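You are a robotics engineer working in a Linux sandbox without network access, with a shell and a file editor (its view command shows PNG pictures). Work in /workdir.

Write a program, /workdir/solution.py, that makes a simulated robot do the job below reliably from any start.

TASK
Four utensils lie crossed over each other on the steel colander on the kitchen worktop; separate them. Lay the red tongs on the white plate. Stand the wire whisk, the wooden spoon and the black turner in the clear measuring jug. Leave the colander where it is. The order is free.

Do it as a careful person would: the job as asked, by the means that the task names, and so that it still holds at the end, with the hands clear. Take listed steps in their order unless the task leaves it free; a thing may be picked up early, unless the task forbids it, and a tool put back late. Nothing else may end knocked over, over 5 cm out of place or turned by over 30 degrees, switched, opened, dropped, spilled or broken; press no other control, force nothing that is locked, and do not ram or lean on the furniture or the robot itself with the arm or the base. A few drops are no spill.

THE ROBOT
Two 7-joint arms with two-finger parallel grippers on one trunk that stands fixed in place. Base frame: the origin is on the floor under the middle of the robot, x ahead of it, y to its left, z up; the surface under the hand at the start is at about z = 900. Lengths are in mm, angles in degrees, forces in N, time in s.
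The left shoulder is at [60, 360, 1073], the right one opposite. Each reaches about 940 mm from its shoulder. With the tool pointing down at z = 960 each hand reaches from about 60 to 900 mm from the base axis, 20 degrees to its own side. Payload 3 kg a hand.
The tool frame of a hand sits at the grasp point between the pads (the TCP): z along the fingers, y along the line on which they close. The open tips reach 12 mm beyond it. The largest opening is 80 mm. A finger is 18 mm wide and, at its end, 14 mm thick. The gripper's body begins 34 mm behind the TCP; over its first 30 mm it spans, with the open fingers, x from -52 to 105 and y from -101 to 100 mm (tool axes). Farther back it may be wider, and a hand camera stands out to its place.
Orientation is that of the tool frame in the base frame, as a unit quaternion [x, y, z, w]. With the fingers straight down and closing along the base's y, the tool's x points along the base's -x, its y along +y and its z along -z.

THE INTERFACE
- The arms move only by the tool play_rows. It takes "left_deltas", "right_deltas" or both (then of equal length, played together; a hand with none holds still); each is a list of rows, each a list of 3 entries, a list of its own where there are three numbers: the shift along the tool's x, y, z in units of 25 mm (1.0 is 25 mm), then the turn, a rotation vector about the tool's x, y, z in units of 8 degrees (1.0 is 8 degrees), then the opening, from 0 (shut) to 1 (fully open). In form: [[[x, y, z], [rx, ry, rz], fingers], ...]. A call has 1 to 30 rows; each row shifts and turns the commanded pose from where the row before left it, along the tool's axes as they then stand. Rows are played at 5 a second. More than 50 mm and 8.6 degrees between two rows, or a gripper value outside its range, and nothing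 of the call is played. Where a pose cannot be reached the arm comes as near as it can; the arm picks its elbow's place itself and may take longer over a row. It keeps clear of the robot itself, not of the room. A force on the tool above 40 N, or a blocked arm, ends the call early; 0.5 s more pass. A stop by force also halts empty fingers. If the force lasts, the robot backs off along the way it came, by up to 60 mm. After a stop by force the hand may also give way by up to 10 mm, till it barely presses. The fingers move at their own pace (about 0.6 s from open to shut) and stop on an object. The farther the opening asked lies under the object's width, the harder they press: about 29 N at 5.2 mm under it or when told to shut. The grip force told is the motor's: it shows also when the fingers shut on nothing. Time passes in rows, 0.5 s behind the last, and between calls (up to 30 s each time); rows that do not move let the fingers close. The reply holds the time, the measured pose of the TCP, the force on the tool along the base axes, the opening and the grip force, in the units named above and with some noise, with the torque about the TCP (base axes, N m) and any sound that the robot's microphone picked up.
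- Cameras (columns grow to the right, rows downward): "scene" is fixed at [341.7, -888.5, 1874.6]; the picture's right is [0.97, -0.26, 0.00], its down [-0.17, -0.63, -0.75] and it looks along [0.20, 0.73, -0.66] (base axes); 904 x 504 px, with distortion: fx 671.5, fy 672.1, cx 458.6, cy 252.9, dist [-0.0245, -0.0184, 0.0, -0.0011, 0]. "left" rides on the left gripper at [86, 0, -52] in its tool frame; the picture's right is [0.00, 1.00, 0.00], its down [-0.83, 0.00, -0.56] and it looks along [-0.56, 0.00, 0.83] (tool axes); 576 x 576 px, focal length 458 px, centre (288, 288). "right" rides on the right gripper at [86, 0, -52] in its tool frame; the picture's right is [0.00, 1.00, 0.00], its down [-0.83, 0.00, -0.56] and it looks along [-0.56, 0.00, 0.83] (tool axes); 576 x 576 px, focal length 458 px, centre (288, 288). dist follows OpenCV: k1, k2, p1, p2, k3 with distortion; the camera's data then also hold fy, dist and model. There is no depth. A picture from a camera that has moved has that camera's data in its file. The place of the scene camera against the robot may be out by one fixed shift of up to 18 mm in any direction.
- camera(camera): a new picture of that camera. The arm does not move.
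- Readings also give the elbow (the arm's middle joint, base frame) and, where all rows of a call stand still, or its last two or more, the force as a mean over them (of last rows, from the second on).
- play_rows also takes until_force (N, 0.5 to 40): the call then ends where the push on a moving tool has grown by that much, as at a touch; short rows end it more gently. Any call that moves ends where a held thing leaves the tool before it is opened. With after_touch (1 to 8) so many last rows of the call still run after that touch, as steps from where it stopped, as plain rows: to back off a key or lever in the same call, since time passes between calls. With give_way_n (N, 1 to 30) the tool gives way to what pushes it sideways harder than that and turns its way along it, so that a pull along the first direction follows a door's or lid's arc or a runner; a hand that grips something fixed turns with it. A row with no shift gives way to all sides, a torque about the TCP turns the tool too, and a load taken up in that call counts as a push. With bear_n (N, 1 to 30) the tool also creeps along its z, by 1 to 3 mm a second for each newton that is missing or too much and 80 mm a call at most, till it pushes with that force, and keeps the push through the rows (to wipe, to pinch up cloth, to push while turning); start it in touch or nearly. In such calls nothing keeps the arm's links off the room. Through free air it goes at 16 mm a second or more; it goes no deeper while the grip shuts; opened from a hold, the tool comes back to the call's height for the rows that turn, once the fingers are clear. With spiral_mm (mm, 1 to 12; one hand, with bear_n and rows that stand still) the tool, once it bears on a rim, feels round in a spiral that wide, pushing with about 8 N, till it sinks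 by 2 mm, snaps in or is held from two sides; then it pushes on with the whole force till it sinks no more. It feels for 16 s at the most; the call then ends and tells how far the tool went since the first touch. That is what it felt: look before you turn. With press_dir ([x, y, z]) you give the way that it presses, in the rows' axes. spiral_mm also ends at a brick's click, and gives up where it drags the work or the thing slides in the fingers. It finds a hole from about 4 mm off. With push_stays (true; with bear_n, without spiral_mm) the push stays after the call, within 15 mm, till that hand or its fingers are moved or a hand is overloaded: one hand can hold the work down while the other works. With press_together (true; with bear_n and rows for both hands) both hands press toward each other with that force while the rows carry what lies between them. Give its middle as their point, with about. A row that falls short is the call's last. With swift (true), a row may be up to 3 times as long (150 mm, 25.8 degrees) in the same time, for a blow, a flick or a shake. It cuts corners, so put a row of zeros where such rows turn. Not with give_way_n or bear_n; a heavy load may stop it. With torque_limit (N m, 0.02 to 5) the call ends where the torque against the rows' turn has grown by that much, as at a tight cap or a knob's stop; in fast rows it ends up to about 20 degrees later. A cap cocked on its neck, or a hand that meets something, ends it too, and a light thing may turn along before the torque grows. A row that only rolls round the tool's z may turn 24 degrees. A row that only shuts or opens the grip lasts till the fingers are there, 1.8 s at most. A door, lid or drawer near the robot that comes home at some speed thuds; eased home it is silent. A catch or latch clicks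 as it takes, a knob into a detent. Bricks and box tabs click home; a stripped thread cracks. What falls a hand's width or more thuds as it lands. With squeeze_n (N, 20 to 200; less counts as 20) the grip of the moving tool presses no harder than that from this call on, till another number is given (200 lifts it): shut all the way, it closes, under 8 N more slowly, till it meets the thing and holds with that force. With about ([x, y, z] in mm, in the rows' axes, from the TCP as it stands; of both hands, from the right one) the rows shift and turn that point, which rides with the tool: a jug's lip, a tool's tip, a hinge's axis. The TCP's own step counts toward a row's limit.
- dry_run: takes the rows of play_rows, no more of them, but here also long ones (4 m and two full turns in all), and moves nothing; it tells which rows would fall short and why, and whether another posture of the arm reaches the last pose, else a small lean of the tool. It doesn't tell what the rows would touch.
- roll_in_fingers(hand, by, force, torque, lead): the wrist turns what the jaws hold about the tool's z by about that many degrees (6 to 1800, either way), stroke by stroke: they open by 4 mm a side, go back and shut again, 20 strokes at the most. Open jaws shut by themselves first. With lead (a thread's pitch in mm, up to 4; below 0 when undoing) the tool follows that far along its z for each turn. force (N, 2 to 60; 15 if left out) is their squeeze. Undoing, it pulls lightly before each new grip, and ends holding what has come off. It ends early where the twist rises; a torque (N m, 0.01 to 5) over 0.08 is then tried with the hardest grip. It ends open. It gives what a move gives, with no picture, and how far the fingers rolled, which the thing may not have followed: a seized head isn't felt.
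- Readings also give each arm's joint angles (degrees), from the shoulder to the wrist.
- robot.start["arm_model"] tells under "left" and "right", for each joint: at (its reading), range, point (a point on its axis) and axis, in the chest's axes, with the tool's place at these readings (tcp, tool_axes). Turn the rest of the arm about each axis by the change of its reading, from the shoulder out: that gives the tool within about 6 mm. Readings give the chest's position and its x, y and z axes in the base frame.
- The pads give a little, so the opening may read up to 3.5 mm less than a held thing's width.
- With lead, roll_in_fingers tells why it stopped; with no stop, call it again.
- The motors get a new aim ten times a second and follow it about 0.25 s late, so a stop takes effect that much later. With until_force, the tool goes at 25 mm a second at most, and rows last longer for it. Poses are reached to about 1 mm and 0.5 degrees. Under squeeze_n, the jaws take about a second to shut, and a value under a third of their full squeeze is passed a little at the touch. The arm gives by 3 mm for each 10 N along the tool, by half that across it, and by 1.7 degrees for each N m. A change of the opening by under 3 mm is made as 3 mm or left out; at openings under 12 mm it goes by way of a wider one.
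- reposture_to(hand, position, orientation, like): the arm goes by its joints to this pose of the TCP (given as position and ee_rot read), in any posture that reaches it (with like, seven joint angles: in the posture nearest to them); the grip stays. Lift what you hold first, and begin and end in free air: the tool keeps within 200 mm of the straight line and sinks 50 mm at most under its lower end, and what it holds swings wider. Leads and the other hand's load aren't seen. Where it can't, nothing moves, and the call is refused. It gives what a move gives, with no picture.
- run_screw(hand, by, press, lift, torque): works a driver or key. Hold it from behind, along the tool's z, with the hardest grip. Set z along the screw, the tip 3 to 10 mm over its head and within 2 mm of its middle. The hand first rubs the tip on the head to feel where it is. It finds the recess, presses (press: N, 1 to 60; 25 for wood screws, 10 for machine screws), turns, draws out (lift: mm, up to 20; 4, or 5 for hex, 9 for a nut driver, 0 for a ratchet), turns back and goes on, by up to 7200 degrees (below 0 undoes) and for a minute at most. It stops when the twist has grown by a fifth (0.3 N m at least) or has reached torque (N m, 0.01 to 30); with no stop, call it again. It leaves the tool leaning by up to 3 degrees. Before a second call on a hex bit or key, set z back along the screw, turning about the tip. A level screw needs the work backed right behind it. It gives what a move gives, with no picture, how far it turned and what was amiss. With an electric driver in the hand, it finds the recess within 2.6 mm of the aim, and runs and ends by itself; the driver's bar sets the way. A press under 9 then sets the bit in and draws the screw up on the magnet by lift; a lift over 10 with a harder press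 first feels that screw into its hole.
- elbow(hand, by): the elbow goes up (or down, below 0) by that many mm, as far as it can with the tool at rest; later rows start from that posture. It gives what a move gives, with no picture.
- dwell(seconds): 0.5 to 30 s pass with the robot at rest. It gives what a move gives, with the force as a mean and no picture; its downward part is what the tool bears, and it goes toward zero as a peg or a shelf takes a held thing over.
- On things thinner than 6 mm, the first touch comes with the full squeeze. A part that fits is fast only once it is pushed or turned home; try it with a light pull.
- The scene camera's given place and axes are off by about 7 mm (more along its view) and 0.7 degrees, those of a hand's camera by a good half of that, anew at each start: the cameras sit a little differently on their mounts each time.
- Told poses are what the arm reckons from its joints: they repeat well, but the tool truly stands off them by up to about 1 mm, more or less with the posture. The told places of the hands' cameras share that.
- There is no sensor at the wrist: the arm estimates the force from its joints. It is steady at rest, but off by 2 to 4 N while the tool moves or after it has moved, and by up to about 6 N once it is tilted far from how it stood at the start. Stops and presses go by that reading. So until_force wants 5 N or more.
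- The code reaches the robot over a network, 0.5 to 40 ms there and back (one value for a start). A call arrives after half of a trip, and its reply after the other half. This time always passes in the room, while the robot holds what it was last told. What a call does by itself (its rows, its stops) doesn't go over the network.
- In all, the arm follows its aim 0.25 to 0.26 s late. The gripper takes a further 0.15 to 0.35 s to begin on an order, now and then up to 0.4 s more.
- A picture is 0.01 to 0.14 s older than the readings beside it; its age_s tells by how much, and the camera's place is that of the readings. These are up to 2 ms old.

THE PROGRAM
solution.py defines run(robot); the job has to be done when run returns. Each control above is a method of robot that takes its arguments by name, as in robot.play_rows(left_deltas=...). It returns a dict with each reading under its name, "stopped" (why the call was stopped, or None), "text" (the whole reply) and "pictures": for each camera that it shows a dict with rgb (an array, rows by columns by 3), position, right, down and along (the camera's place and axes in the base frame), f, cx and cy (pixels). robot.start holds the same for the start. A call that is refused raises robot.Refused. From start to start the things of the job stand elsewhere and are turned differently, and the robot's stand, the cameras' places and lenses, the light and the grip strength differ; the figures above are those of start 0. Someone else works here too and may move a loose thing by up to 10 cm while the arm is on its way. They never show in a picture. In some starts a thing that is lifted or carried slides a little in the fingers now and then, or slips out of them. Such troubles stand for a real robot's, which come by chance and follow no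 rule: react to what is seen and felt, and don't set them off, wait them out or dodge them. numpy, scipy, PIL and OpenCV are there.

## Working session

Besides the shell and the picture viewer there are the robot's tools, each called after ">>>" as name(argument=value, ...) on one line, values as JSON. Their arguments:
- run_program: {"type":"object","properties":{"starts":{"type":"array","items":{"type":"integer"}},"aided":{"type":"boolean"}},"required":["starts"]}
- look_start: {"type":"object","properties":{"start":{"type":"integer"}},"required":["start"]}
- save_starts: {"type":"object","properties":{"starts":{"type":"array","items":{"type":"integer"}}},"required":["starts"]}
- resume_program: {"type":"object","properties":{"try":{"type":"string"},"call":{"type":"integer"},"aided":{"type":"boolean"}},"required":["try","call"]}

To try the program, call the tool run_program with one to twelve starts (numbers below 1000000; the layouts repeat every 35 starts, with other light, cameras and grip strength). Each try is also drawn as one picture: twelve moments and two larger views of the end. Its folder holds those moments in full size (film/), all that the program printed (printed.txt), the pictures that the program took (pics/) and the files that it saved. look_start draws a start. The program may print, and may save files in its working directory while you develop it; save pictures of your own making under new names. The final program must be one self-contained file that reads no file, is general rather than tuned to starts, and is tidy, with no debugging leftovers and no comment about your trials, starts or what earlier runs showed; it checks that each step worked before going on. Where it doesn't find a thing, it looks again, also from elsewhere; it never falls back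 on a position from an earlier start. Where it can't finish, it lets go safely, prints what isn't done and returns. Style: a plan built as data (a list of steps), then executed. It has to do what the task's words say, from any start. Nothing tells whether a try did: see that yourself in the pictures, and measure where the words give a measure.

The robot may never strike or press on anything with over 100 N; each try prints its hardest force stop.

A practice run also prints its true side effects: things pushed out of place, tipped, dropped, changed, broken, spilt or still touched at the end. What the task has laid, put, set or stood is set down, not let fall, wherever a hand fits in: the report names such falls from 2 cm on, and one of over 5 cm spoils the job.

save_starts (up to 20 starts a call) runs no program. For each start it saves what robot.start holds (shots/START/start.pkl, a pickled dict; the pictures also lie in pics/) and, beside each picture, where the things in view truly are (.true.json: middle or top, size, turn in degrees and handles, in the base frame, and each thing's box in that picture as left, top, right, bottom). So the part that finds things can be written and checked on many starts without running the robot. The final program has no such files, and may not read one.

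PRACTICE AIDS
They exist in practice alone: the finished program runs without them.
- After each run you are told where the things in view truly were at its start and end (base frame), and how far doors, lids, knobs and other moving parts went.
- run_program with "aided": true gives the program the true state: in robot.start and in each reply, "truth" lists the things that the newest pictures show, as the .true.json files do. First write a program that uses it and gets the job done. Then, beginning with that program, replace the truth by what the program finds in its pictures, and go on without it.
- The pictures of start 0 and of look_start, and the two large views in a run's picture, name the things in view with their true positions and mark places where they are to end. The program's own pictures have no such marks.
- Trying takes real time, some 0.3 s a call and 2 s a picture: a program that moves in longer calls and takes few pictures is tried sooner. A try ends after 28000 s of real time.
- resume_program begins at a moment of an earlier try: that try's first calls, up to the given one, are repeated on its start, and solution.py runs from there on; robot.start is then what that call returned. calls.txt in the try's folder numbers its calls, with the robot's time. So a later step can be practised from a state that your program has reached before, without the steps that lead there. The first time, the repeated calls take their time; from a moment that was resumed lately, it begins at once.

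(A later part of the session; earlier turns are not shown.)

```bash
cd /workdir && cat dev/feas.py; cat /tmp/tug1.py /tmp/tug2.py; cat dev/spy.py; cat dev/brief.py; cat dev/st.py
```

```text
# feas.py starts... : offline routes for whole layouts from the truth
import sys,time;sys.path.insert(0,'/workdir/dev')
from st import *
from truth import things,true_kitchen,fill
def lay(s): return fill(Layout(true_kitchen(s,pose,turn)),things(s),pose,turn)
if __name__=='__main__':
  for s in map(int,sys.argv[1:]):
    L=lay(s);arms={h:Arm(h,shot(s)) for h in HANDS};row=[];t=time.time();left=['tongs','whisk','spoon','turner']
    if len(L.things)<7: print(s,'incomplete',list(L.things));continue
    for n in list(left):
        left.remove(n);R=transfers(arms,n,L,goal_places(n,L,arms,left),True,())
        if not R: row.append(n[:2]+' NONE');del L.things[n];continue
        r=R[0];row.append(f"{n[:2]} {desc(r.pick)}>{r.places.where[:2]}{r.place.cost:.1f}"+(f"/{np.hypot(*r.place.rise[:2]):.0f}" if r.places.where=='jug' else ''))
        if r.places.where=='jug': L.things[n]=settled(n,L.things['jug'],lean_way(L.things['jug'],r.place.at))
        else: del L.things[n]
    print(s,*row,f'{time.time()-t:.0f}s',sep=' | ',flush=True)
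import sys,time;sys.path.insert(0,'/workdir/dev')
from st import *
import truth as TR
def lay(s): return TR.fill(Layout(TR.true_kitchen(s,pose,turn)),TR.things(s),pose,turn)
if __name__=='__main__':
  for s in (29,30):
    L=lay(s);arms={h:Arm(h,shot(s)) for h in HANDS};del L.things['tongs'];W=L.things['whisk']
    print(s,'whisk',on_axis(W,0,293))
    for n in ('spoon','turner'):
        b=placed(UTENSILS['whisk'].balls,W);g=ball_gap(b[:,:3],placed(UTENSILS[n].balls,L.things[n]))-b[:,3]
        o=placed(UTENSILS[n].balls,L.things[n]);g2=ball_gap(o[:,:3],b)-o[:,3]
        ax=on_axis(L.things[n],*np.arange(0,UTENSILS[n].length));r=np.hypot(*(ax-L.things['colander'][:3,3]).T[:2]);ins=np.flatnonzero(r<117)
        print('  on',n,'whisk x',UTENSILS['whisk'].balls[g.argmin(),0],'at',UTENSILS[n].balls[g2.argmin(),0],'rim crossings',ins[0],ins[-1])
    for name,pulls in (('both',(1,1)),('spoon',(1,0)),('turner',(0,1))):
        row=[]
        for d in (0,10,20,30,40,60):
            M=Layout(L.kitchen,dict(L.things))
            sh=[-d*k*L.things[n][:3,0] for n,k in zip(('spoon','turner'),pulls)]
            for n,v in zip(('spoon','turner'),sh): M.things[n]=shifted(L.things[n],v)
            a,b=on_axis(W,190,95)+sh;x=unit(a-b);M.things['whisk']=realigned(W,pose(a-190*x,np.column_stack([x,x,x])))
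            V=sorted([v for h in HANDS for v in pick_options(arms[h],'whisk',M.things['whisk'],surroundings(M,('whisk',)),10)],key=lambda v:v.cost)
            row.append(f"{d}:"+(desc(V[0]) if V else '-'))
        print('  ',name,*row)
import sys,time;sys.path.insert(0,'/workdir/dev');sys.path.insert(0,'/tmp')
src=open('/workdir/lib.py').read().replace("np.abs(q - ends[side]).max(1) < 25","np.abs(q - ends[side]).max(1) < 35").replace("((175, 37),","((135, 14), (145, 19), (155, 24), (165, 30), (175, 37),")
open('/tmp/libx.py','w').write(src)
import libx;sys.modules['lib']=libx
from tug1 import *
for s in (29,30):
    L=lay(s);arms={h:Arm(h,shot(s)) for h in HANDS};del L.things['tongs'];W=L.things['whisk']
    for gone in ((),('turner',),('spoon',),('turner','spoon')):
      row=[]
      for pulls in ((0,0),(35,0),(0,25),(0,45),(35,25),(35,45)):
            M=Layout(L.kitchen,dict(L.things))
            sh=[-k*L.things[n][:3,0] for n,k in zip(('spoon','turner'),pulls)]
            for n,v in zip(('spoon','turner'),sh): M.things[n]=shifted(L.things[n],v)
            for n in gone: del M.things[n]
            a,b=on_axis(W,212,76)+sh;x=unit(a-b);M.things['whisk']=realigned(W,pose(a-212*x,np.column_stack([x,x,x])))
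            V=sorted([v for h in HANDS for v in pick_options(arms[h],'whisk',M.things['whisk'],surroundings(M,('whisk',)),10)],key=lambda v:v.cost)
            row.append(f"{pulls}:"+(desc(V[0]) if V else '-'))
      print(s,gone,*row)
import sys, time, pickle, json, copy
exec(open('/workdir/dev/truth.py').read())
np.set_printoptions(precision=0, suppress=True, linewidth=170)
SHORT = {**NAMES, 'colander': 'colander', 'measuring jug': 'jug', 'dinner plate': 'plate'}
LOG = open('log.txt', 'w')
def log(*a): print(*a, file=LOG, flush=True)
def tl(r):
    t = r.get('truth') or []
    return {x['name']: x for x in (t if isinstance(t, list) else t['things']) if x['name'] in SHORT}
def desc(v):
    g = inverse(v.grasp.in_hand); z = g[:3, 2]
    return f"{v.hand[0]}{g[0,3]:.0f}p{np.degrees(np.arcsin(z[0])):.0f}r{np.degrees(np.arctan2(z[1],-z[2])):.0f}:{v.cost:.1f}"

class Spy:
    """Wraps the robot: logs calls and what the truth says has moved."""
    def __init__(self, robot):
        self._r, self.start, self.Refused = robot, robot.start, robot.Refused
        self.T, self.shown, self.n, self.job, self.now, self.inhand = tl(robot.start), {}, 0, None, robot.start, None
        self.shown = dict(self.T)
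    def __getattr__(self, name):
        def call(**kw):
            self.n += 1
            try: r = getattr(self._r, name)(**kw)
            except self.Refused as e:
                log(f'  #{self.n} REFUSED', e, kw.get('hand'), np.array(kw.get('like', [])), *[np.array(self.now[h + '_joint angles']) for h in HANDS]); raise
            if 'left_position' in r: self.now = r
            if r.get('stopped'): log(f'  #{self.n} STOPPED', r['stopped'])
            if 'microphone' in r['text'] or 'sound' in r['text']: log(f'  #{self.n} SOUND', [l for l in r['text'].split('\n') if 'sound' in l or 'microphone' in l])
            self.fresh = tl(r); self.T.update(self.fresh)
            held = self.job and self.job.held
            for k, t in self.fresh.items():
                if SHORT[k] == held:
                    h = self.job.route.place.hand
                    tool = pose(self.now[h + '_position'], Rotation.from_quat(self.now[h + '_ee_rot']).as_matrix())
                    p = apply(inverse(tool), np.array([t['handles'][0], t['centre']]))
                    if self.inhand is None or np.abs(p - self.inhand).max() > 3:
                        log(f'  #{self.n} t{self.now["time"]:.0f} inhand {held}', p.ravel(), 'w', self.now[h + '_grip_width']); self.inhand = p
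                    self.shown[k] = t
                elif k not in self.shown or np.abs(np.subtract(t['centre'], self.shown[k]['centre'])).max() > 2.5:
                    log(f'  #{self.n} t{self.now["time"]:.0f} {name} moved {SHORT[k]}', self.shown.get(k, {}).get('centre'), '->', t['centre'], 'z', t['foot_top_z'], 'yaw', t['yaw'],
                        'tcp', *[np.array(self.now[h + '_position']) for h in HANDS]); self.shown[k] = t
            if not held: self.inhand = None
            return r
        return call


MARK = {'whisk': 61, 'spoon': 90, 'turner': 58, 'tongs': 129}
EVENTS, FOUND, NPIC = [], {}, [0]
def shape_name(shape): return next((n for n, s in SHAPES.items() if s is shape), next((n for n, s in HELD_SHAPES.items() if s is shape), 'pads'))
_find, _view, _add = Match.find, View.__init__, Eyes.add_views
def find(self, *a, **k):
    f = _find(self, *a, **k); FOUND.setdefault(shape_name(self.shape), []).append(f); return f
Match.find = find
def add_views(self, cameras=CAMERAS):
    _add(self, cameras)
    for v in self.views[-len(cameras):]: v.index = NPIC[0]; NPIC[0] += 1
Eyes.add_views = add_views
def err(n, at, tr):
    if n in VESSELS:
        dy = (np.degrees(np.arctan2(*(inverse(tr) @ at)[[1, 0], 0])) + 90) % (360 if n == 'jug' else 180) - 90
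        return np.linalg.norm((at - tr)[:3, 3]), 0 if n == 'plate' else dy
    L = UTENSILS[n].length; o = {'tongs': 6, 'whisk': 4}.get(n, 0)
    return tuple(np.linalg.norm(on_axis(at, 0, L) - on_axis(tr, o, L + o), axis=1))
def spy_eyes(method):
    inner = getattr(Eyes, method)
    def outer(self, *a, **k):
        spy = self.rig.robot; FOUND.clear(); before = dict(self.layout.things); t0 = time.process_time()
        out = inner(self, *a, **k)
        est = dict(self.layout.things); truth = fill(Layout(), spy.T, pose, turn).things
        if method == 'find_in_hand': est[a[1]] = self.rig.tool(a[0]) @ out[0]
        EVENTS.append(dict(method=method, args=a, kw=k, call=spy.n, before=before, est=est, truth=truth, kitchen=self.layout.kitchen, mounts=dict(self.rig.mounts), seen=set(self.seen), missed=set(self.missed),
                           found={n: [(f.at, f.score, f.shown, f.quality) for f in F] for n, F in FOUND.items()}, held=spy.job and spy.job.held,
                           views=[(v.name, v.index, v.camera, v.robot) for v in self.views], now={k: v for k, v in self.rig.now.items() if k not in ('pictures', 'truth', 'arm_model')}))
        row = []
        for n in (a[1],) if method == 'find_in_hand' else LOOKING_ORDER:
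            if n in FOUND or method == 'adjust':
                e = '' if n not in truth or n not in est else ' e%.0f,%.0f' % err(n, est[n], truth[n])
                m = moved_by(n, before[n], est[n]) if n in before and n in est else 0
                row.append(n[:2] + ('!' if n in self.missed else '' if n in self.seen or method == 'find_in_hand' else '?') + (' NONE' if n not in est else e) + (f' m{m:.0f}' if m > 4 else '') + ' q' + '>'.join(f'{f.quality*100:.0f}/{f.shown:.1f}' for f in FOUND.get(n, [])))
        if method == 'find_in_hand': row.append('shift%s%s' % ('' if out[1] else ' UNSURE', ' h%.0f ' % np.linalg.norm(on_axis(est[a[1]], MARK[a[1]]) - on_axis(truth.get(a[1], pose()), MARK[a[1]] + 4 * (a[1] == 'whisk')))) + '%s' % (on_axis(out[0], 0, UTENSILS[a[1]].length) - on_axis(a[2], 0, UTENSILS[a[1]].length)).ravel())
        log(f'    E{len(EVENTS)-1} {method[:3]} v{len(self.views)} t{time.process_time()-t0:.0f}', '|'.join(row))
        return out
    setattr(Eyes, method, outer)
for m in ('update', 'adjust', 'follow_all', 'find_in_hand'): spy_eyes(m)
def moved_by(name, old, new):
    stations = (0, UTENSILS[name].length) if name in UTENSILS else (0,)
    return np.linalg.norm(on_axis(new, *stations) - on_axis(old, *stations), axis=1).max()
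def spy_job(name):
    inner = getattr(Job, name)
    def outer(self, *a, **k):
        spy = self.rig.robot; spy.job = self; t0 = time.process_time()
        log(f'#{spy.n} t{spy.now["time"]:.0f} {name}', *a)
        STATES.append(dict(step=name, args=a, call=spy.n, layout=copy.deepcopy(self.layout), route=copy.deepcopy(self.route and replace(self.route, places=replace(self.route.places, poses=None, cost=None, rises=None))),
                           now={k: v for k, v in self.rig.now.items() if k not in ('pictures', 'truth', 'arm_model')}, mounts=dict(self.rig.mounts), held=self.held, in_hand=self.in_hand))
        try: return inner(self, *a, **k)
        except Trouble as e: log('  TROUBLE' if type(e) is Trouble else '  CHANGE', e); raise
        finally:
            if name in ('choose_route', 'choose_place') and self.route: log('  route', desc(self.route.pick), self.route.places.where, f'{self.route.place.cost:.1f} cpu {time.process_time()-t0:.0f}')
            if name == 'take': log('  width', self.rig.width(self.route.pick.hand), 'of', self.route.pick.grasp.width)
    setattr(Job, name, outer)
STATES = []
for m in ('survey', 'choose_route', 'approach', 'take', 'put', 'inspect', 'choose_place'): spy_job(m)
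plain_run = run
def run(robot):
    pickle.dump({k: v for k, v in robot.start.items()}, open('start.pkl', 'wb'))
    t0 = time.time()
    try: plain_run(Spy(robot))
    finally:
        log('real', round(time.time() - t0), 'cpu', round(time.process_time()))
        def plain(x):
            if hasattr(x, '__dataclass_fields__'): return {'_type': type(x).__name__, **{k: plain(v) for k, v in vars(x).items()}}
            return {k: plain(v) for k, v in x.items()} if type(x) is dict else [plain(v) for v in x] if type(x) is list else x
        for e in EVENTS: e['args'] = [list(a) if isinstance(a, dict) else a for a in e['args']]
        pickle.dump(plain(dict(events=EVENTS, states=STATES)), open('trace.pkl', 'wb'))
# brief.py runprefix : one line for each utensil move
import sys,re,glob
for d in sorted(glob.glob(f'/workdir/runs/{sys.argv[1]}*')):
    print('==',d.split('/')[-1],end='');step=None
    for l in open(d+'/log.txt'):
        l=l.rstrip()
        if m:=re.match(r'#(\d+) t\d+ (\w+) ?(\w*)',l):
            step=m[2]
            if step in('choose_route','survey'): print(f'\n  #{m[1]}',m[3][:2] or 'survey',end=' ')
            elif step=='choose_place': print('CP',end=' ')
            elif step=='put': print('>',end=' ')
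        elif l.startswith('  route') and step=='choose_route': print(*l.split()[1:3],end=' ')
        elif m:=re.search(r'E\d+ fin .*shift( UNSURE)? h(\d+)',l): print('h'+m[2]+('?' if m[1] else ''),end=' ')
        elif m:=re.match(r'\s+(TROUBLE|CHANGE) (.*)',l): print('['+m[2][:44]+']',end=' ')
        elif m:=re.match(r'\s+#(\d+) (REFUSED|STOPPED|SOUND)(.*)',l): print(f'{m[2]}#{m[1]}',end=' ')
        elif l.startswith('real'): print('\n ',l)
import sys;sys.path.insert(0,'/workdir/dev')
from data import *
import lib
from lib import *
np.set_printoptions(precision=1,suppress=True,linewidth=170)
def build(x):
    if type(x) is dict and x.get('_type')=='Visit': x.setdefault('rise',100*UP)
    if type(x) is dict and x.get('_type')=='Places' and 'rise' in x: x['rises']=x.pop('rise')
    if type(x) is dict and '_type' in x: return getattr(lib,x['_type'])(**{k:build(v) for k,v in x.items() if k!='_type'})
    return {k:build(v) for k,v in x.items()} if type(x) is dict else [build(v) for v in x] if type(x) is list else x
class Rob:
    class Refused(Exception): pass
    def __init__(s,d): s.start=start(d)
def job_at(d,call,step=None):
    S=[s for s in pickle.load(open(f'/workdir/runs/{d}/trace.pkl','rb'))['states'] if s['call']==call and step in (None,s['step'])][0];S=build(S)
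    cal=Eyes.calibrate;Eyes.calibrate=lambda *a:None;j=Job(Rob(d));Eyes.calibrate=cal
    j.layout.kitchen=S['layout'].kitchen;j.layout.things.update(S['layout'].things);j.rig.now=S['now'];j.rig.mounts=S['mounts'];j.route=S['route'];j.held=S['held'];j.in_hand=S.get('in_hand');return j
def desc(v):
    g = inverse(v.grasp.in_hand); z = g[:3, 2]
    return f"{v.hand[0]}{g[0,3]:.0f}p{np.degrees(np.arcsin(z[0])):.0f}r{np.degrees(np.arctan2(z[1],-z[2])):.0f}:{v.cost:.1f}"
```

```bash
cd /workdir && cat src/p6_views.py
```

```text
# ---------------------------------------------------------------------------------- outlines

def trace(corners, reach=0.0, weight=1.0, step=14.0):
    """A line through corners (x, y, z, three half axes, angle), cut into short pieces.

    A corner is that point of its ellipsoid which, to the eye, stands out farthest at that angle from the shape's axis.
    Colours are compared reach mm to either side of the line.  The thing lies on the line's right.
    """
    corners = np.array([(*corner, 0, 0, 0, 0)[:7] for corner in corners], float)
    change = np.diff(corners, axis=0)
    counts = np.maximum(np.linalg.norm(change[:, :3], axis=1) / step, np.abs(change[:, 6]) / 24)
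    rows = np.concatenate([np.linspace(a, b, max(round(count), 1), endpoint=False)
                           for a, b, count in zip(corners, corners[1:], counts)] + [corners[-1:]])
    return np.column_stack([rows, np.full(len(rows), reach), weight * (np.arange(len(rows)) < len(rows) - 1)])


def both_sides(corners, *options, **more):
    """A line, and its mirror image about the shape's axis."""
    line = trace(corners, *options, **more)
    back = line[::-1] * [1, -1, 1, 1, 1, 1, -1, 1, 1]
    back[:, 8] = line[:, 8]
    return np.concatenate([line, back])


def arc(radius, height, count, *options, start=180, end=0):
    return both_sides(radius * heading(np.linspace(start, end, count + 1)) + height * UP, *options, step=np.inf)


@dataclass
class Tint:
    """A colour in hues, how much it varies, and how small a step toward it counts in full."""
    colour: tuple
    spread: tuple
    step: float = 1.0
    strict: float = 0.5     # what it costs if the thing is not of this colour


class Shape:
    """How a thing looks.  freedom: the shifts and turns, in its own frame, that move its outline by about 1 mm."""

    def __init__(self, tint, freedom, *lines, axis=(1, 0, 0)):
        rows = np.concatenate(lines).astype(np.float32)
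        self.tint, self.freedom, self.axis = tint, np.array(freedom, float), np.array(axis, np.float32)
        self.centres, self.radii, self.angles = rows[:, :3], rows[:, 3:6], np.radians(rows[:, 6:7])
        self.reach, self.weights = rows[:-1, 7], rows[:-1, 8] / rows[:, 8].sum()
        side = np.where(self.radii.any(1), rows[:, 6], rows[:, 1] - rows[:, 1].mean())
        self.sides = np.column_stack([side[:-1] + side[1:] > 0, side[:-1] + side[1:] <= 0]).astype(np.float32)
        self.middle = (self.centres.min(0) + self.centres.max(0)) / 2

    def seen_from(self, eyes):
        """The corners as each eye sees them, and how squarely it does."""
        sight = unit(self.centres - eyes[:, None])
        lengthwise = sight @ self.axis
        way = (np.cos(self.angles) * (self.axis - lengthwise[..., None] * sight)
               + np.sin(self.angles) * (sight @ np.cross(self.axis, np.eye(3, dtype=np.float32))))
        square = np.where(self.radii.any(1), np.minimum(4 * (1 - lengthwise ** 2), 1), 1)
        return self.centres + self.radii * unit(self.radii * way), square


def tongs_shape(spread):
    def arm(x, side, *rest):
        return (x, side * (4.0 + spread * (x - 18) / 255), 0, *rest)

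    lines = [both_sides([(13, 0, 0, 8, 8, 3, 180), (13, 0, 0, 8, 8, 3, 120)], 1.5)]
    for s in (-1, 1):
        for sense in (1, -1):
            lines += [trace([arm(x, s, *radii, sense * angle) for x, *radii, angle in corners][::sense], reach, step=21)
                      for reach, corners in (
                          (2, [(44, 0, 2.5, 9.5, 90), (190, 0, 2, 9.5, 90)]), (0, [(191, 0, 1.5, 7, 90), (232, 0, 1.5, 6, 90)]),
                          (2.5, [(259, 28, 4, 15, angle) for angle in (130, 105, 90, 75, 50, 0)]))]
    return Shape(Tint((-1.35, 1.2, 0.72), (0.6, 0.3, 0.35)), (1.4, 1, 1, 1.5, 0.5, 0.5), *lines)


def whisk_shape(tinted):
    """The handle mirrors what is round it, so its colour is worth heeding only to tell it from other things."""
    def balloon(share, weight):
        return both_sides([(x, 0, 0, long * share ** 0.3, share * r, share * r, angle) for x, long, r, angle in (
            (130, 0, 5.5, 90), (152, 0, 10, 90), (180, 0, 18, 90), (204, 0, 24, 90), (230, 53, 27, 93), (230, 53, 27, 78),
            (230, 53, 27, 60), (230, 53, 27, 36))], 0, weight)

    return Shape(
        Tint((-0.35, 0.04, 0.06), (0.9, 0.25, 0.22), strict=0.3), (1.4, 1, 1, 0, 0.5, 0.5),
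        both_sides([(11, 0, 0, 1, 10, 10, 180), (11, 0, 0, 1, 10, 10, 90), (117, 0, 0, 0, 10, 10, 90)], 3 * tinted, step=10),
        both_sides([(117, 0, 0, 5, 10, 10, 90), (117, 0, 0, 5, 10, 10, 45)], 2 * tinted), balloon(1, 1), balloon(0.55, 0.4))


BLACK = Tint((-1.7, 0.08, 0.1), (0.5, 0.22, 0.25))
PAD_LINES = ([(2.5, 40, 12.3), (6, 40, 12.2), (8.5, 49.5, 10.5), (8.5, 49.6, -4.8)], [(8.5, 49.6, -4.8), (8.5, 40.2, -4.8)],
             [(-7.9, 40, 5.9), (-7.7, 40, 9.1), (-5.6, 40, 11.6), (-1.6, 40, 12.2)],
             [(8.5, 48.3, -5), (-8.4, 48.2, -5), (-8.4, 40.1, -4.8), (-8.1, 40, 1.5)])
PADS = Shape(BLACK, (1, 1, 1, 0, 0, 0), *[both_sides(line, reach, step=2.2) for line, reach in zip(PAD_LINES, (0.8, 0, 0.8, 0.8))])
SHAPES = {
    "kitchen": Shape(Tint((-0.65, 0.21, 0.6), (0.7, 0.25, 0.25)), (1, 1, 0, 0, 0, 0.2), trace(
        [(9, 3, TOP), (9, WORKTOP[1], TOP), (*WORKTOP, TOP), (WORKTOP[0], 3, TOP), (9, 3, TOP)], 14, step=35)),
    "plate": Shape(Tint((-0.3, 0.03, 0.06), (0.5, 0.25, 0.22)), (1, 1, 0, 0, 0, 0), arc(114, PLATE_RIM - 3, 24, 9)),
    "colander": Shape(
        Tint((-0.9, 0.08, 0.12), (1.2, 0.25, 0.25), strict=0.2), (1, 1, 0, 0, 0, 0.7),
        arc(119.5, 1024, 24, 5), arc(113, 1024, 20, 0, 0.7),
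        *[both_sides([(s * x, y, 1022) for x, y in ((120, 30), (136, 29), (144, 24), (146, 14), (146, 0))], step=8)
          for s in (-1, 1)], axis=UP),
    "jug": Shape(
        Tint((-0.4, 0.0, 0.0), (2.0, 0.3, 0.3), step=0.3, strict=0), (1, 1, 0, 0, 0, 1.2),
        arc(59, JUG_RIM, 15, 4, start=140), both_sides([(-72, 0, 1044), (-69, 8, 1044), (-46, 37, 1045)], 4, step=10),
        arc(48, TOP + 3, 12, 4), both_sides([(0, 0, 908, 50, 50, 0, 90), (0, 0, 1030, 58, 58, 0, 90)], 4),
        both_sides([(62, 10, 1039), (82, 10, 1037), (94, 10, 1022), (96, 9, 930)], 0, 0.7), axis=UP),
    "tongs": tongs_shape(27),
    "whisk": whisk_shape(tinted=True),
    "spoon": Shape(
        Tint((-0.8, 0.42, 0.6), (0.7, 0.2, 0.3), step=0.5), (1.4, 1, 1, 3, 0.5, 0.5),
        both_sides([(5, 0, 0, 5, 6.3, 6.3, 180), (5, 0, 0, 5, 6.3, 6.3, 90), (214, 0, 0, 0, 6.3, 6.3, 90)], 3),
        both_sides([(258, 0, 1.5, 41, 24, 5, angle) for angle in (145, 125, 110, 97, 84, 70, 52, 28, 0)], 3)),
    "turner": Shape(
        BLACK, (1.4, 1, 1, 2, 0.5, 0.5),
        both_sides([(10, 0, 0, 12, 12, 6, 180), (10, 0, 0, 12, 12, 6, 90), (55, 0, 1, 0, 11.5, 7, 90), (119, 0, 2, 0, 9, 6, 90)], 3),
        both_sides([(123, 0, 3.5, 0, 4.7, 2.5, 90), (160, 0, 5, 0, 4.7, 2.5, 90), (192, 0, 3, 0, 4.7, 2.5, 90),
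                    (220, 0, -3, 0, 4.7, 2.5, 90)], 2),
        both_sides([(224, 7, -7), (228, 20, -7), (248, 32, -6), (270, 36, -5), (316, 37, -2), (325, 28, -2), (325, 0, -2)], 3)),
}
HELD_SHAPES = {**SHAPES, "tongs": tongs_shape(1), "whisk": whisk_shape(tinted=False)}


# ---------------------------------------------------------------------------------- pictures

def blurred(image, sigma):
    return cv2.GaussianBlur(image, (0, 0), sigma)


def sample(image, spots):
    """The image's values at spots (n, m), given as column + 1j * row; 0 outside."""
    spots = np.ascontiguousarray(spots, np.complex64)
    return cv2.remap(image, spots.view(np.float32).reshape(*spots.shape, 2), None, cv2.INTER_LINEAR)


def hues(rgb):
    """Lightness, redness and yellowness, on scales that a camera's gains only shift."""
    mix = np.array([(0.3, 0.45, 0.25), (1, -1, 0), (0.5, 0.5, -1)], np.float32)
    return np.log((rgb.astype(np.float32) + 20) / 275) @ mix.T


def thin_edges(colours):
    """Edges one pixel wide, as vectors: their strength, up to 1, at twice their angle."""
    smooth = blurred(colours, 0.8)
    run = cv2.Sobel(smooth, -1, 0, 1, scale=1 / 8) - 1j * cv2.Sobel(smooth, -1, 1, 0, scale=1 / 8)
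    double = (run * run).sum(-1)
    power = np.abs(double) + 1e-9
    rows, columns = np.indices(power.shape)
    across = 1j * np.sqrt(double / power)
    crest = np.all([power >= sample(power, columns + 1j * rows + side * across) for side in (-1, 1)], 0)
    edges = 1.4 * crest * double / (power + blurred(power, 3) + 0.008 ** 2 + 6 * np.median(power))
    return np.dstack([edges.real, edges.imag]).astype(np.float32)


class View:
    """A picture without its distortion, the pose of the camera that took it, and balls round the robot as it then stood."""

    def __init__(self, name, picture, camera, robot=np.zeros((0, 4))):
        self.name, self.camera, self.robot, self.focal = name, camera, robot, picture["f"]
        self.centre = complex(picture["cx"] - 0.5, picture["cy"] - 0.5)
        rgb = np.asarray(picture["rgb"])
        if picture.get("dist") is not None:
            lens, plain = (np.array([(self.focal, 0, self.centre.real), (0, fy, self.centre.imag), (0, 0, 1)])
                           for fy in (picture.get("fy", self.focal), self.focal))
            source = cv2.initUndistortRectifyMap(lens, np.array(picture["dist"]), None, plain, rgb.shape[1::-1], cv2.CV_32FC1)
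            rgb = cv2.remap(rgb, *source, cv2.INTER_CUBIC, borderMode=cv2.BORDER_REPLICATE)
        self.rgb, self.colours, self.edges = rgb, blurred(hues(rgb), 0.7), thin_edges(hues(rgb))
        self.glare = cv2.erode(cv2.inRange(rgb, (251, 201, 0), (255, 255, 255)), np.ones((9, 9), np.uint8)) > 0
        self.maps = {}

    def edges_at(self, spots, sigma):
        """The edges within about sigma pixels of the spots."""
        if sigma not in self.maps:
            wide = blurred(self.edges, sigma) * np.float32(sigma * 2.5)
            size = np.linalg.norm(wide, axis=-1, keepdims=True) + 1e-6
            self.maps[sigma] = (1000 * wide * np.tanh(size) / size).astype(np.int16)
        return sample(self.maps[sigma], spots) / np.float32(1000)

    def distance_at(self, spots, tint, sigma):
        """How far the colour at the spots is from the tint."""
        if (tint.colour, sigma) not in self.maps:
            off = (self.colours - np.float32(tint.colour)) / np.float32(tint.spread)
            self.maps[tint.colour, sigma] = cv2.convertScaleAbs(blurred(np.minimum(np.sqrt(dot(off, off)), 4), sigma / 2) * 60)
        return sample(self.maps[tint.colour, sigma], spots) / np.float32(60)

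    def project(self, seen):
        """The spots and depths of points given in the camera's frame."""
        depth = np.maximum(seen[..., 2], 1)
        return self.centre + (seen[..., 0] + 1j * seen[..., 1]) * (self.focal / depth), depth

    def cover(self, balls, kitchen):
        """For each pixel, the depth at which the furniture, the robot and these balls begin to hide things."""
        balls = np.concatenate([self.robot, balls])
        spots, depths = self.project(apply(inverse(self.camera), balls[:, :3]))
        image = np.full(self.rgb.shape[:2], 9999, np.float32)
        for i in np.argsort(-depths):
            if depths[i] > balls[i, 3] and abs(spots[i]) < 9999:
                cv2.circle(image, (round(spots[i].real), round(spots[i].imag)), round(self.focal * balls[i, 3] / depths[i]),
                           float(depths[i]), -1)
        if kitchen is not None:
            rows, columns = np.mgrid[4:image.shape[0]:8, 4:image.shape[1]:8]
            sights = np.dstack([columns - self.centre.real, rows - self.centre.imag, 0 * rows + self.focal]) / self.focal
            depths = free_sight(kitchen, self.camera[:3, 3], sights @ self.camera[:3, :3].T).astype(np.float32)
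            image = np.minimum(image, cv2.resize(depths, image.shape[::-1], interpolation=cv2.INTER_LINEAR))
        image[self.glare] = 0
        return image

    def pieces(self, shape, poses):
        """The pieces of the shape's outline at each pose: their spots, directions, depths and weights."""
        local = (inverse(self.camera) @ poses).astype(np.float32)
        corners, square = shape.seen_from(-(local[:, None, :3, 3] @ local[:, :3, :3])[:, 0])
        spots, depth = self.project(corners @ np.swapaxes(local[:, :3, :3], 1, 2) + local[:, None, :3, 3])
        run = np.diff(spots, axis=1)
        return spots[:, :-1] + run / 2, run / (np.abs(run) + 1e-6), depth[:, 1:], square[:, 1:] * shape.weights

    def evidence(self, shape, poses, tolerance, cover):
        """For each pose and each side of the outline: how well the picture bears it out, and how much of it it shows.

        Both come to 1 at most for the two sides together; what is far away counts less.
        """
        spots, run, depth, weight = self.pieces(shape, poses)
        weight *= ((sample(cover, spots) > depth) & (depth > 40)) * np.minimum(500 / depth, 1)
        sigma = 1.7 * 2 ** (min(round(np.log2(1 + (tolerance * self.focal / np.median(depth[::7]) / 1.7) ** 2)), 6) / 2)
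        edge, double = self.edges_at(spots, sigma), run * run
        edge = edge[..., 0] * double.real + edge[..., 1] * double.imag
        inward = 1j * run * np.maximum(shape.reach * self.focal / depth, np.float32(0.7 * sigma))
        inside, outside = (self.distance_at(spots + side * inward, shape.tint, sigma) for side in (1, -1))
        colour = np.tanh((outside - inside) / shape.tint.step) / 2 - shape.tint.strict * np.clip(inside - 1.3, 0, 1)
        return np.array([weight * np.where(shape.reach > 0, edge / 2 + colour, edge), weight]) @ shape.sides


def nudges(steps, pivot=np.zeros(3)):
    """Poses from steps (..., 6): a shift, and a rotation vector in degrees about the pivot."""
    rotation = Rotation.from_rotvec(steps[..., 3:].reshape(-1, 3), degrees=True).as_matrix().reshape(*steps.shape[:-1], 3, 3)
    return pose(steps[..., :3] + pivot - rotation @ pivot, rotation)


def climb(rate, spread, rng, rounds=12, count=150):
    """The step for which rate(steps) is highest, sought by drawing steps ever closer round the best."""
    middle, scatter = np.zeros(len(spread)), np.diag(spread)
    for _ in range(rounds):
        steps = middle + rng.normal(size=(count, len(scatter))) @ scatter
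        best = steps[np.argsort(-rate(steps))[:count // 7]]
        middle, scatter = best.mean(0), (best - middle) / len(best) ** 0.5
    return middle
```

```bash
cd /workdir && cat src/p7_eyes.py
```

```text
def no_bias(_):
    return 0.0


class Match:
    """Fits a shape to several views at once.  bias(poses) adds what is known beforehand to their evidence."""

    def __init__(self, shape, views, rng, blockers=np.zeros((0, 4)), kitchen=None):
        self.shape, self.rng = shape, rng
        self.views = [(view, view.cover(blockers, kitchen)) for view in views]

    def evidence(self, poses, tolerance):
        """The evidence of all views for each pose."""
        return in_batches(lambda some: sum(view.evidence(self.shape, some, tolerance, cover)[0].sum(1)
                                           for view, cover in self.views), poses, 1200)

    def around(self, at, size, count):
        """Poses scattered round at."""
        steps = self.rng.normal(size=at.shape[:-2] + (count, 6)) * self.shape.freedom * size
        steps[..., 0, :] = 0
        return at[..., None, :, :] @ nudges(steps, self.shape.middle)

    def search(self, poses, tolerance, keep, bias=no_bias):
        """Let the best of the poses improve step by step, ever fewer of them, till one is left."""
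        poses, finest = poses[np.argsort(-self.evidence(poses, tolerance))[:keep]], tolerance / 4
        while len(poses) > 1:
            tried = self.around(poses, tolerance / 2, int(np.clip(2400 / len(poses), 16, 60)))
            flat = tried.reshape(-1, 4, 4)
            scores = (self.evidence(flat, tolerance) + bias(flat)).reshape(len(poses), -1)
            best = np.argsort(-scores.max(1))[:int(0.55 * len(poses))]
            poses, tolerance = tried[best, scores.argmax(1)[best]], max(0.8 * tolerance, finest)
        return self.polish(poses[0], tolerance, bias)

    def polish(self, at, tolerance, bias):
        """The best pose close to at, turned any way round the shape's axis."""
        def rate(poses):
            return self.evidence(poses, tolerance) + bias(poses)

        if self.shape.freedom[3:] @ self.shape.axis:
            spun = at @ nudges(np.outer(np.arange(0, 360, 4), np.append([0, 0, 0], self.shape.axis)))
            at = spun[rate(spun).argmax()]
        for tolerance in (tolerance, 0.4 * tolerance):
            step = climb(lambda steps: rate(at @ nudges(steps, self.shape.middle)), self.shape.freedom * tolerance, self.rng)
            at = at @ nudges(step, self.shape.middle)
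        return at

    def finding(self, at, bias=no_bias):
        score, shown = sum(view.evidence(self.shape, at[None], 1.0, cover)[:, 0] for view, cover in self.views)
        overall = score.sum() / (shown.sum() + 0.1)
        return Finding(at, score.sum() + np.sum(bias(at[None])), shown.sum(), ((score + 0.1 * overall) / (shown + 0.1)).min())

    def find(self, poses, tolerance, keep, bias=no_bias):
        return self.finding(self.search(poses, tolerance, keep, bias), bias)


@dataclass
class Finding:
    at: np.ndarray
    score: float            # evidence and bias, to compare findings by
    shown: float            # how much of the outline the views show: 1 for all of it in one near view
    quality: float          # evidence for what is shown, on the outline's weaker side

    @property
    def certainty(self):
        return min(self.quality, self.score / (self.shown + 0.5))


# ---------------------------------------------------------------------------------- where things may be

def nearness(old, stations, weight):
    """A bias for poses whose stations (distance along the axis, leeway) stay where they were."""
    points, leeway = np.outer([s[0] for s in stations], [1, 0, 0]), np.array([s[1] for s in stations])

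    def bias(poses):
        square = ((apply(poses, points) - apply(old, points)) ** 2).sum(-1)
        spin = 1 - poses[:, :3, 1] @ old[:3, 1]
        return -weight * ((square / (square + leeway ** 2)).sum(-1) + np.minimum(8 * spin, 1.2))
    return bias


def pinched(tool, in_hand):
    """A bias for poses in which a held utensil has done no more than turn and slide between the pads."""
    def crossing(local):
        axis, origin = local[..., :3, 0], local[..., :3, 3]
        return origin - dot(origin, axis)[..., None] * axis

    def bias(poses):
        local = inverse(tool) @ poses
        off = (crossing(local) - crossing(in_hand) * [1, 0, 1]) / [8, 2.5, 8]
        return -0.02 * ((local[:, 1, 0] / 0.07) ** 2 + dot(off, off))
    return bias


def support(name, obstacles):
    """A bias for poses in which both halves of the utensil rest on something."""
    balls = UTENSILS[name].balls
    halves = balls[balls[:, 0] < UTENSILS[name].balance], balls[balls[:, 0] >= UTENSILS[name].balance]

    def bias(poses):
        gaps = np.array([obstacles.gap_at(poses, half) for half in halves])
        middle = apply(inverse(obstacles.kitchen) @ poses, np.array([(UTENSILS[name].balance, 0, 0)]))[:, 0]
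        on_brink = (middle[:, 0] < WORKTOP[0] + 18) & (middle[:, 2] < TOP + 30)
        return -sum(weight * gaps ** 2 / (gaps ** 2 + size ** 2) for weight, size in ((0.08, 3), (0.15, 18))).sum(0) - on_brink
    return bias


def spots_on_top(kitchen, count, rng):
    return apply(kitchen, rng.uniform((WORKTOP[0] + 25, -1100, 0), (-30, -30, 0), (count, 3)))


def spots_round(centre, radius, count, rng):
    return centre + radius * np.sqrt(rng.random((count, 1))) * heading(rng.uniform(0, 360, count))


def lying(name, middles, rng):
    """Poses of a utensil that lies about level, its middle at these points."""
    count, utensil = len(middles), UTENSILS[name]
    spin = rng.normal(0, 6, count) + 180 * (name == "turner") * (rng.random(count) < 0.2)
    rotation = turn("ZYX", rng.uniform(0, 360, count), rng.normal(-utensil.slope, 1.5, count), spin)
    return pose(middles, rotation) @ pose((-utensil.length / 2, 0, 0))


def leaning(name, centre, wall, reach, count, rng, upended=0.35):
    """Poses of a utensil that leans on a vessel's rim, one end resting within reach of its centre."""
    foot = spots_round(centre, reach, count, rng)
    foot[:, 2] = np.interp(np.hypot(*(foot - centre).T[:2]), *wall.T, right=TOP) + 7
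    axis = unit(centre + (wall[-1, 0] - 5) * heading(rng.uniform(0, 360, count)) + (wall[-1, 1] + 6) * UP - foot)
    head_down = rng.random((count, 1)) < upended
    foot, axis = foot + head_down * UTENSILS[name].length * axis, np.where(head_down, -axis, axis)
    return pose(foot, turn("ZYX", np.degrees(np.arctan2(axis[:, 1], axis[:, 0])), -np.degrees(np.arcsin(axis[:, 2])),
                           rng.uniform(0, 360, count)))


def guesses(name, layout, rng):
    """Groups of poses that a thing may have, the likeliest group first."""
    if name in VESSELS:
        yield pose(spots_on_top(layout.kitchen, 30000, rng), turn("z", rng.uniform(0, 360, 30000)))
        return
    centres = {vessel: layout.things[vessel][:3, 3] for vessel in VESSELS if vessel in layout.things}
    if "colander" in centres:
        yield lying(name, spots_round(centres["colander"], 135, 40000, rng) + rng.uniform(1029, 1053, (40000, 1)) * UP, rng)
    if "jug" in centres:
        yield leaning(name, centres["jug"], JUG_WALL, JUG_FOOT - 6, 15000, rng)
    if "plate" in centres:
        yield np.concatenate([lying(name, spots_round(centres["plate"], 110, 20000, rng) + (PLATE_RIM + 10) * UP, rng),
                              leaning(name, centres["plate"], PLATE_WALL, 300, 15000, rng)])
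    yield lying(name, spots_on_top(layout.kitchen, 120000, rng) + (TOP + 8 + 2.5 * UTENSILS[name].slope) * UP, rng)
    if "colander" in centres:
        yield np.concatenate([leaning(name, centres["colander"], COLANDER_WALL, reach, 40000, rng) for reach in (110, 340)])


def displaced(name, at, count, rng):
    """Poses of a thing that has been pushed a little way."""
    middle = apply(at, SHAPES[name].middle[None])[0] * [1, 1, 0]
    return pose(spots_round(middle, 115, count, rng), turn("z", rng.normal(0, 20, count))) @ shifted(at, -middle)


def apart(name, one, other):
    """How far a thing's ends are in one pose from where they are in another."""
    ends = (0, UTENSILS[name].length if name in UTENSILS else 0)
    return np.linalg.norm(on_axis(one, *ends) - on_axis(other, *ends), axis=1).max()


def tidied(name, at):
    """A utensil's pose with z as far up as its symmetry allows, and at rest on the worktop if it all but is."""
    if name not in UTENSILS:
        return at
    if name == "whisk":
        at = at @ pose(rotation=turn("x", np.degrees(np.arctan2(-at[2, 1], at[2, 2]))))
    elif name != "turner" and at[2, 2] < 0:
        at = at @ pose(rotation=turn("x", 180))
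    balance = np.array([UTENSILS[name].balance, 0, 0])
    roll, pitch = grid(np.arange(-12, 13, 3) * (name != "whisk"), np.arange(-3, 3.1, 0.25))
    rested = resting(name, at @ nudges(np.column_stack([np.zeros((len(roll), 3)), roll, pitch, 0 * roll]), balance), TOP)
    lowest = rested[apply(rested, balance[None])[:, 0, 2].argmin()]
    return lowest if apart(name, at, lowest) < 9 else at


# ---------------------------------------------------------------------------------- the eyes

LOOKING_ORDER = ("colander", "plate", "jug", "spoon", "turner", "tongs", "whisk")     # what bears others comes first
GOOD_QUALITY = {"kitchen": 0.15, "colander": 0.15, "plate": 0.35, "jug": 0.16,
                "spoon": 0.18, "turner": 0.13, "tongs": 0.16, "whisk": 0.26}
COLANDER_SHELL = np.array([(*r * heading(way)[:2], z, 13) for r, z in ((60, 925), (80, 945), (93, 968), (101, 990), (104, 1010))
                           for way in np.arange(0.0, 360, 11)])


def either_way(name, match, found, bias):
    """The finding, or a better one with the utensil end for end."""
    if name not in UTENSILS:
        return found
    turned = found.at @ pose((UTENSILS[name].length, 0, 0), turn("z", 180))
    slid = turned @ pose(np.outer(np.arange(-60, 61, 20), (1, 0, 0)))
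    other = match.find(match.around(slid, 10, 400).reshape(-1, 4, 4), 6, 30, bias)
    return other if other.score > 1.05 * found.score else found


class Eyes:
    """Keeps the layout up to date with what the cameras show."""

    def __init__(self, rig, layout):
        self.rig, self.layout = rig, layout
        self.rng = np.random.default_rng(0)
        self.views = []
        self.seen = set()           # the things that the latest views bear out
        self.missed = set()         # those that they would show, but do not
        self.carried = {}           # the pose of a utensil that is in a hand
        for hand in HANDS:
            self.calibrate(hand, View(hand, rig.robot.start["pictures"][hand], rig.camera(hand)))

    def calibrate(self, hand, view):
        """Find where a hand's camera really sits from how it shows the open fingers."""
        match = Match(PADS, [view], self.rng)
        pads = match.find(match.around(self.rig.tool(hand), 6, 20000), 0.8, 60)
        if pads.quality > 0.2:
            self.rig.mounts[hand] = inverse(pads.at) @ view.camera

    def add_views(self, cameras=CAMERAS):
        robot = np.concatenate([self.rig.body(hand, opening=self.rig.width(hand), spare=0) for hand in HANDS])
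        self.views += [View(name, self.rig.robot.camera(camera=name)["pictures"][name], self.rig.camera(name), robot)
                       for name in cameras]

    def renew_views(self):
        self.views, self.carried = [], {}
        self.seen.clear()
        self.missed.clear()
        self.add_views()

    def match(self, name, views=None, shape=None):
        """A match for the thing that takes no account of what other things hide."""
        blockers = [np.zeros((0, 4))]
        for other, at in {**self.layout.things, **self.carried}.items():
            if other != name and other in UTENSILS:
                blockers.append(placed(UTENSILS[other].balls, at))
            elif other != name and other == "colander":
                blockers.append(placed(COLANDER_SHELL, at))
        return Match(shape or SHAPES[name], views or self.views, self.rng, np.concatenate(blockers),
                     None if name == "kitchen" else self.layout.kitchen)

    def bias(self, name):
        if name not in UTENSILS:
            return no_bias
        return support(name, surroundings(self.layout, LOOKING_ORDER[LOOKING_ORDER.index(name):]))

    def find_kitchen(self):
        """Find the worktop before the robot, and with it how the scene camera really stands; gives whether it did."""
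        count, near = 60000, self.match("kitchen", [view for view in self.views if view.name in HANDS])
        stands = pose(self.rng.uniform((-1450, -900, 0), (-750, 300, 0), (count, 3)), turn("z", self.rng.uniform(-70, 70, count)))
        rough = self.match("kitchen").search(inverse(stands), 24, 300)
        found = near.find(near.around(rough, 14, 4000), 8, 60)
        if found.score > GOOD_QUALITY["kitchen"]:
            self.layout.kitchen = found.at
            for tolerance in (16, 8, 4):
                self.align("scene", tolerance)
        return self.layout.kitchen is not None

    def align(self, camera, tolerance):
        """Correct a camera's mount till its views show the known things where they are."""
        views = [view for view in self.views if view.name == camera]
        known = [(self.match(name, [view]), view.camera, at)
                 for name, at in {"kitchen": self.layout.kitchen, **self.layout.things}.items() for view in views]
        if camera in HANDS:
            fixed, spread = PADS.middle, np.array([0, 0, 0, 0.1, 0.1, 0.1])
        else:
            fixed, spread = apply(self.layout.kitchen, SHAPES["kitchen"].middle[None])[0], np.array([1, 1, 1.5, 0.06, 0.06, 0.06])
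        pivot = apply(inverse(self.rig.mounts[camera]), fixed[None])[0]

        def rate(steps):
            back = inverse(nudges(steps * spread * tolerance, pivot))
            return (sum(match.evidence(eye @ back @ inverse(eye) @ at, tolerance) for match, eye, at in known)
                    - 0.005 * dot(steps, steps))

        change = nudges(climb(rate, np.ones(6), self.rng, 8, 100) * spread * tolerance, pivot)
        self.rig.mounts[camera] = self.rig.mounts[camera] @ change
        for view in views:
            view.camera = view.camera @ change

    def adjust(self):
        """Make cameras and things agree, by turns."""
        for tolerance in (5, 3.5, 2.5, 2):
            for camera in CAMERAS:
                self.align(camera, tolerance)
            self.layout.kitchen = self.match("kitchen").polish(self.layout.kitchen, tolerance, no_bias)
            for name, at in self.layout.things.items():
                self.layout.things[name] = tidied(name, self.match(name).polish(at, tolerance, self.bias(name)))

    def update(self, names=LOOKING_ORDER):
        """Go over these things anew: forget what is plainly gone, and seek what is unknown or shows only faintly."""
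        for name in sorted(names, key=LOOKING_ORDER.index):
            found = self.follow(name) if name in self.layout.things else None
            if found and name in self.missed:
                del self.layout.things[name]
            self.seek(name, found)

    def follow(self, name):
        """Find a thing about where it was."""
        old, good = self.layout.things[name], GOOD_QUALITY[name]
        match, bias = self.match(name), self.bias(name)
        stay = nearness(old, [(0, 5), (UTENSILS[name].length if name in UTENSILS else 0, 5)], 0.04)
        found = near = match.find(match.around(old, 4, 600), 4, 8, lambda poses: stay(poses) + bias(poses))
        if near.quality < 1.6 * good and near.shown > 0.15:
            poses = [displaced(name, old, 6000, self.rng), match.around(old, 25, 6000)]
            if name in UTENSILS and old[2, 0] > 0.5 and "jug" in self.layout.things:
                poses.append(leaning(name, self.layout.things["jug"][:3, 3], JUG_WALL, JUG_FOOT - 6, 8000, self.rng, 0))
            wide = match.find(np.concatenate(poses), 7, 60, bias)
            if wide.certainty > good and wide.shown > 0.45 and wide.score > near.score + 0.15 * abs(near.score) + 0.4 * good:
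                found = wide
        self.seen.discard(name)
        self.missed.discard(name)
        if found.quality > 0.7 * good:
            self.seen.add(name)
            before, after = match.evidence(np.array([old, found.at]), 4)
            if (found.shown > 0.7 and apart(name, old, found.at) < 6) or before < min(0.3 + 0.6 * found.shown, 0.75) * after:
                self.layout.things[name] = tidied(name, found.at)
        elif found.quality < good / 2 and found.shown > 0.6:
            self.missed.add(name)
        return found

    def seek(self, name, known):
        """Find a thing wherever it may be, unless a known finding is beyond doubt; then see which way round it is."""
        match, bias, good, best = self.match(name), self.bias(name), GOOD_QUALITY[name], known
        for group in guesses(name, self.layout, self.rng):
            if best and best.certainty > 1.3 * good:
                break
            best = max(filter(None, (best, match.find(group, 8, 200, bias))), key=lambda found: found.score)
        best = either_way(name, match, best, bias)
        if best is not known and best.certainty > good:
            self.layout.things[name] = tidied(name, best.at)
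            self.seen.add(name)
            self.missed.discard(name)

    def follow_all(self):
        for name in LOOKING_ORDER:
            if name in self.layout.things:
                self.follow(name)

    def find_in_hand(self, hand, name, old):
        """The pose of a held utensil in the tool frame, and whether the views leave no doubt of it."""
        views = [view for view in self.views if (view.name, name) != (hand, "whisk")]      # its wires are a maze from close by
        match, tool = self.match(name, views, HELD_SHAPES[name]), self.rig.tool(hand)
        stay = nearness(tool @ old, [(inverse(old)[0, 3], 4), (0, 15), (UTENSILS[name].length, 15)], 0.04)
        pinch = pinched(tool, old)
        steps = self.rng.normal(size=(12000, 6)) * (12, 1, 5, 3, 35, 3) * self.rng.random((12000, 1)) ** 0.6
        found = match.find(tool @ nudges(steps) @ old, 5, 100, lambda poses: stay(poses) + pinch(poses))
        new = realigned(old, inverse(tool) @ found.at) if found.quality > 0.85 * GOOD_QUALITY[name] else old
        self.carried = {name: tool @ new}
        return new, found.quality > 1.25 * GOOD_QUALITY[name] and found.shown > 0.5 and apart(name, old, new) < 15
```

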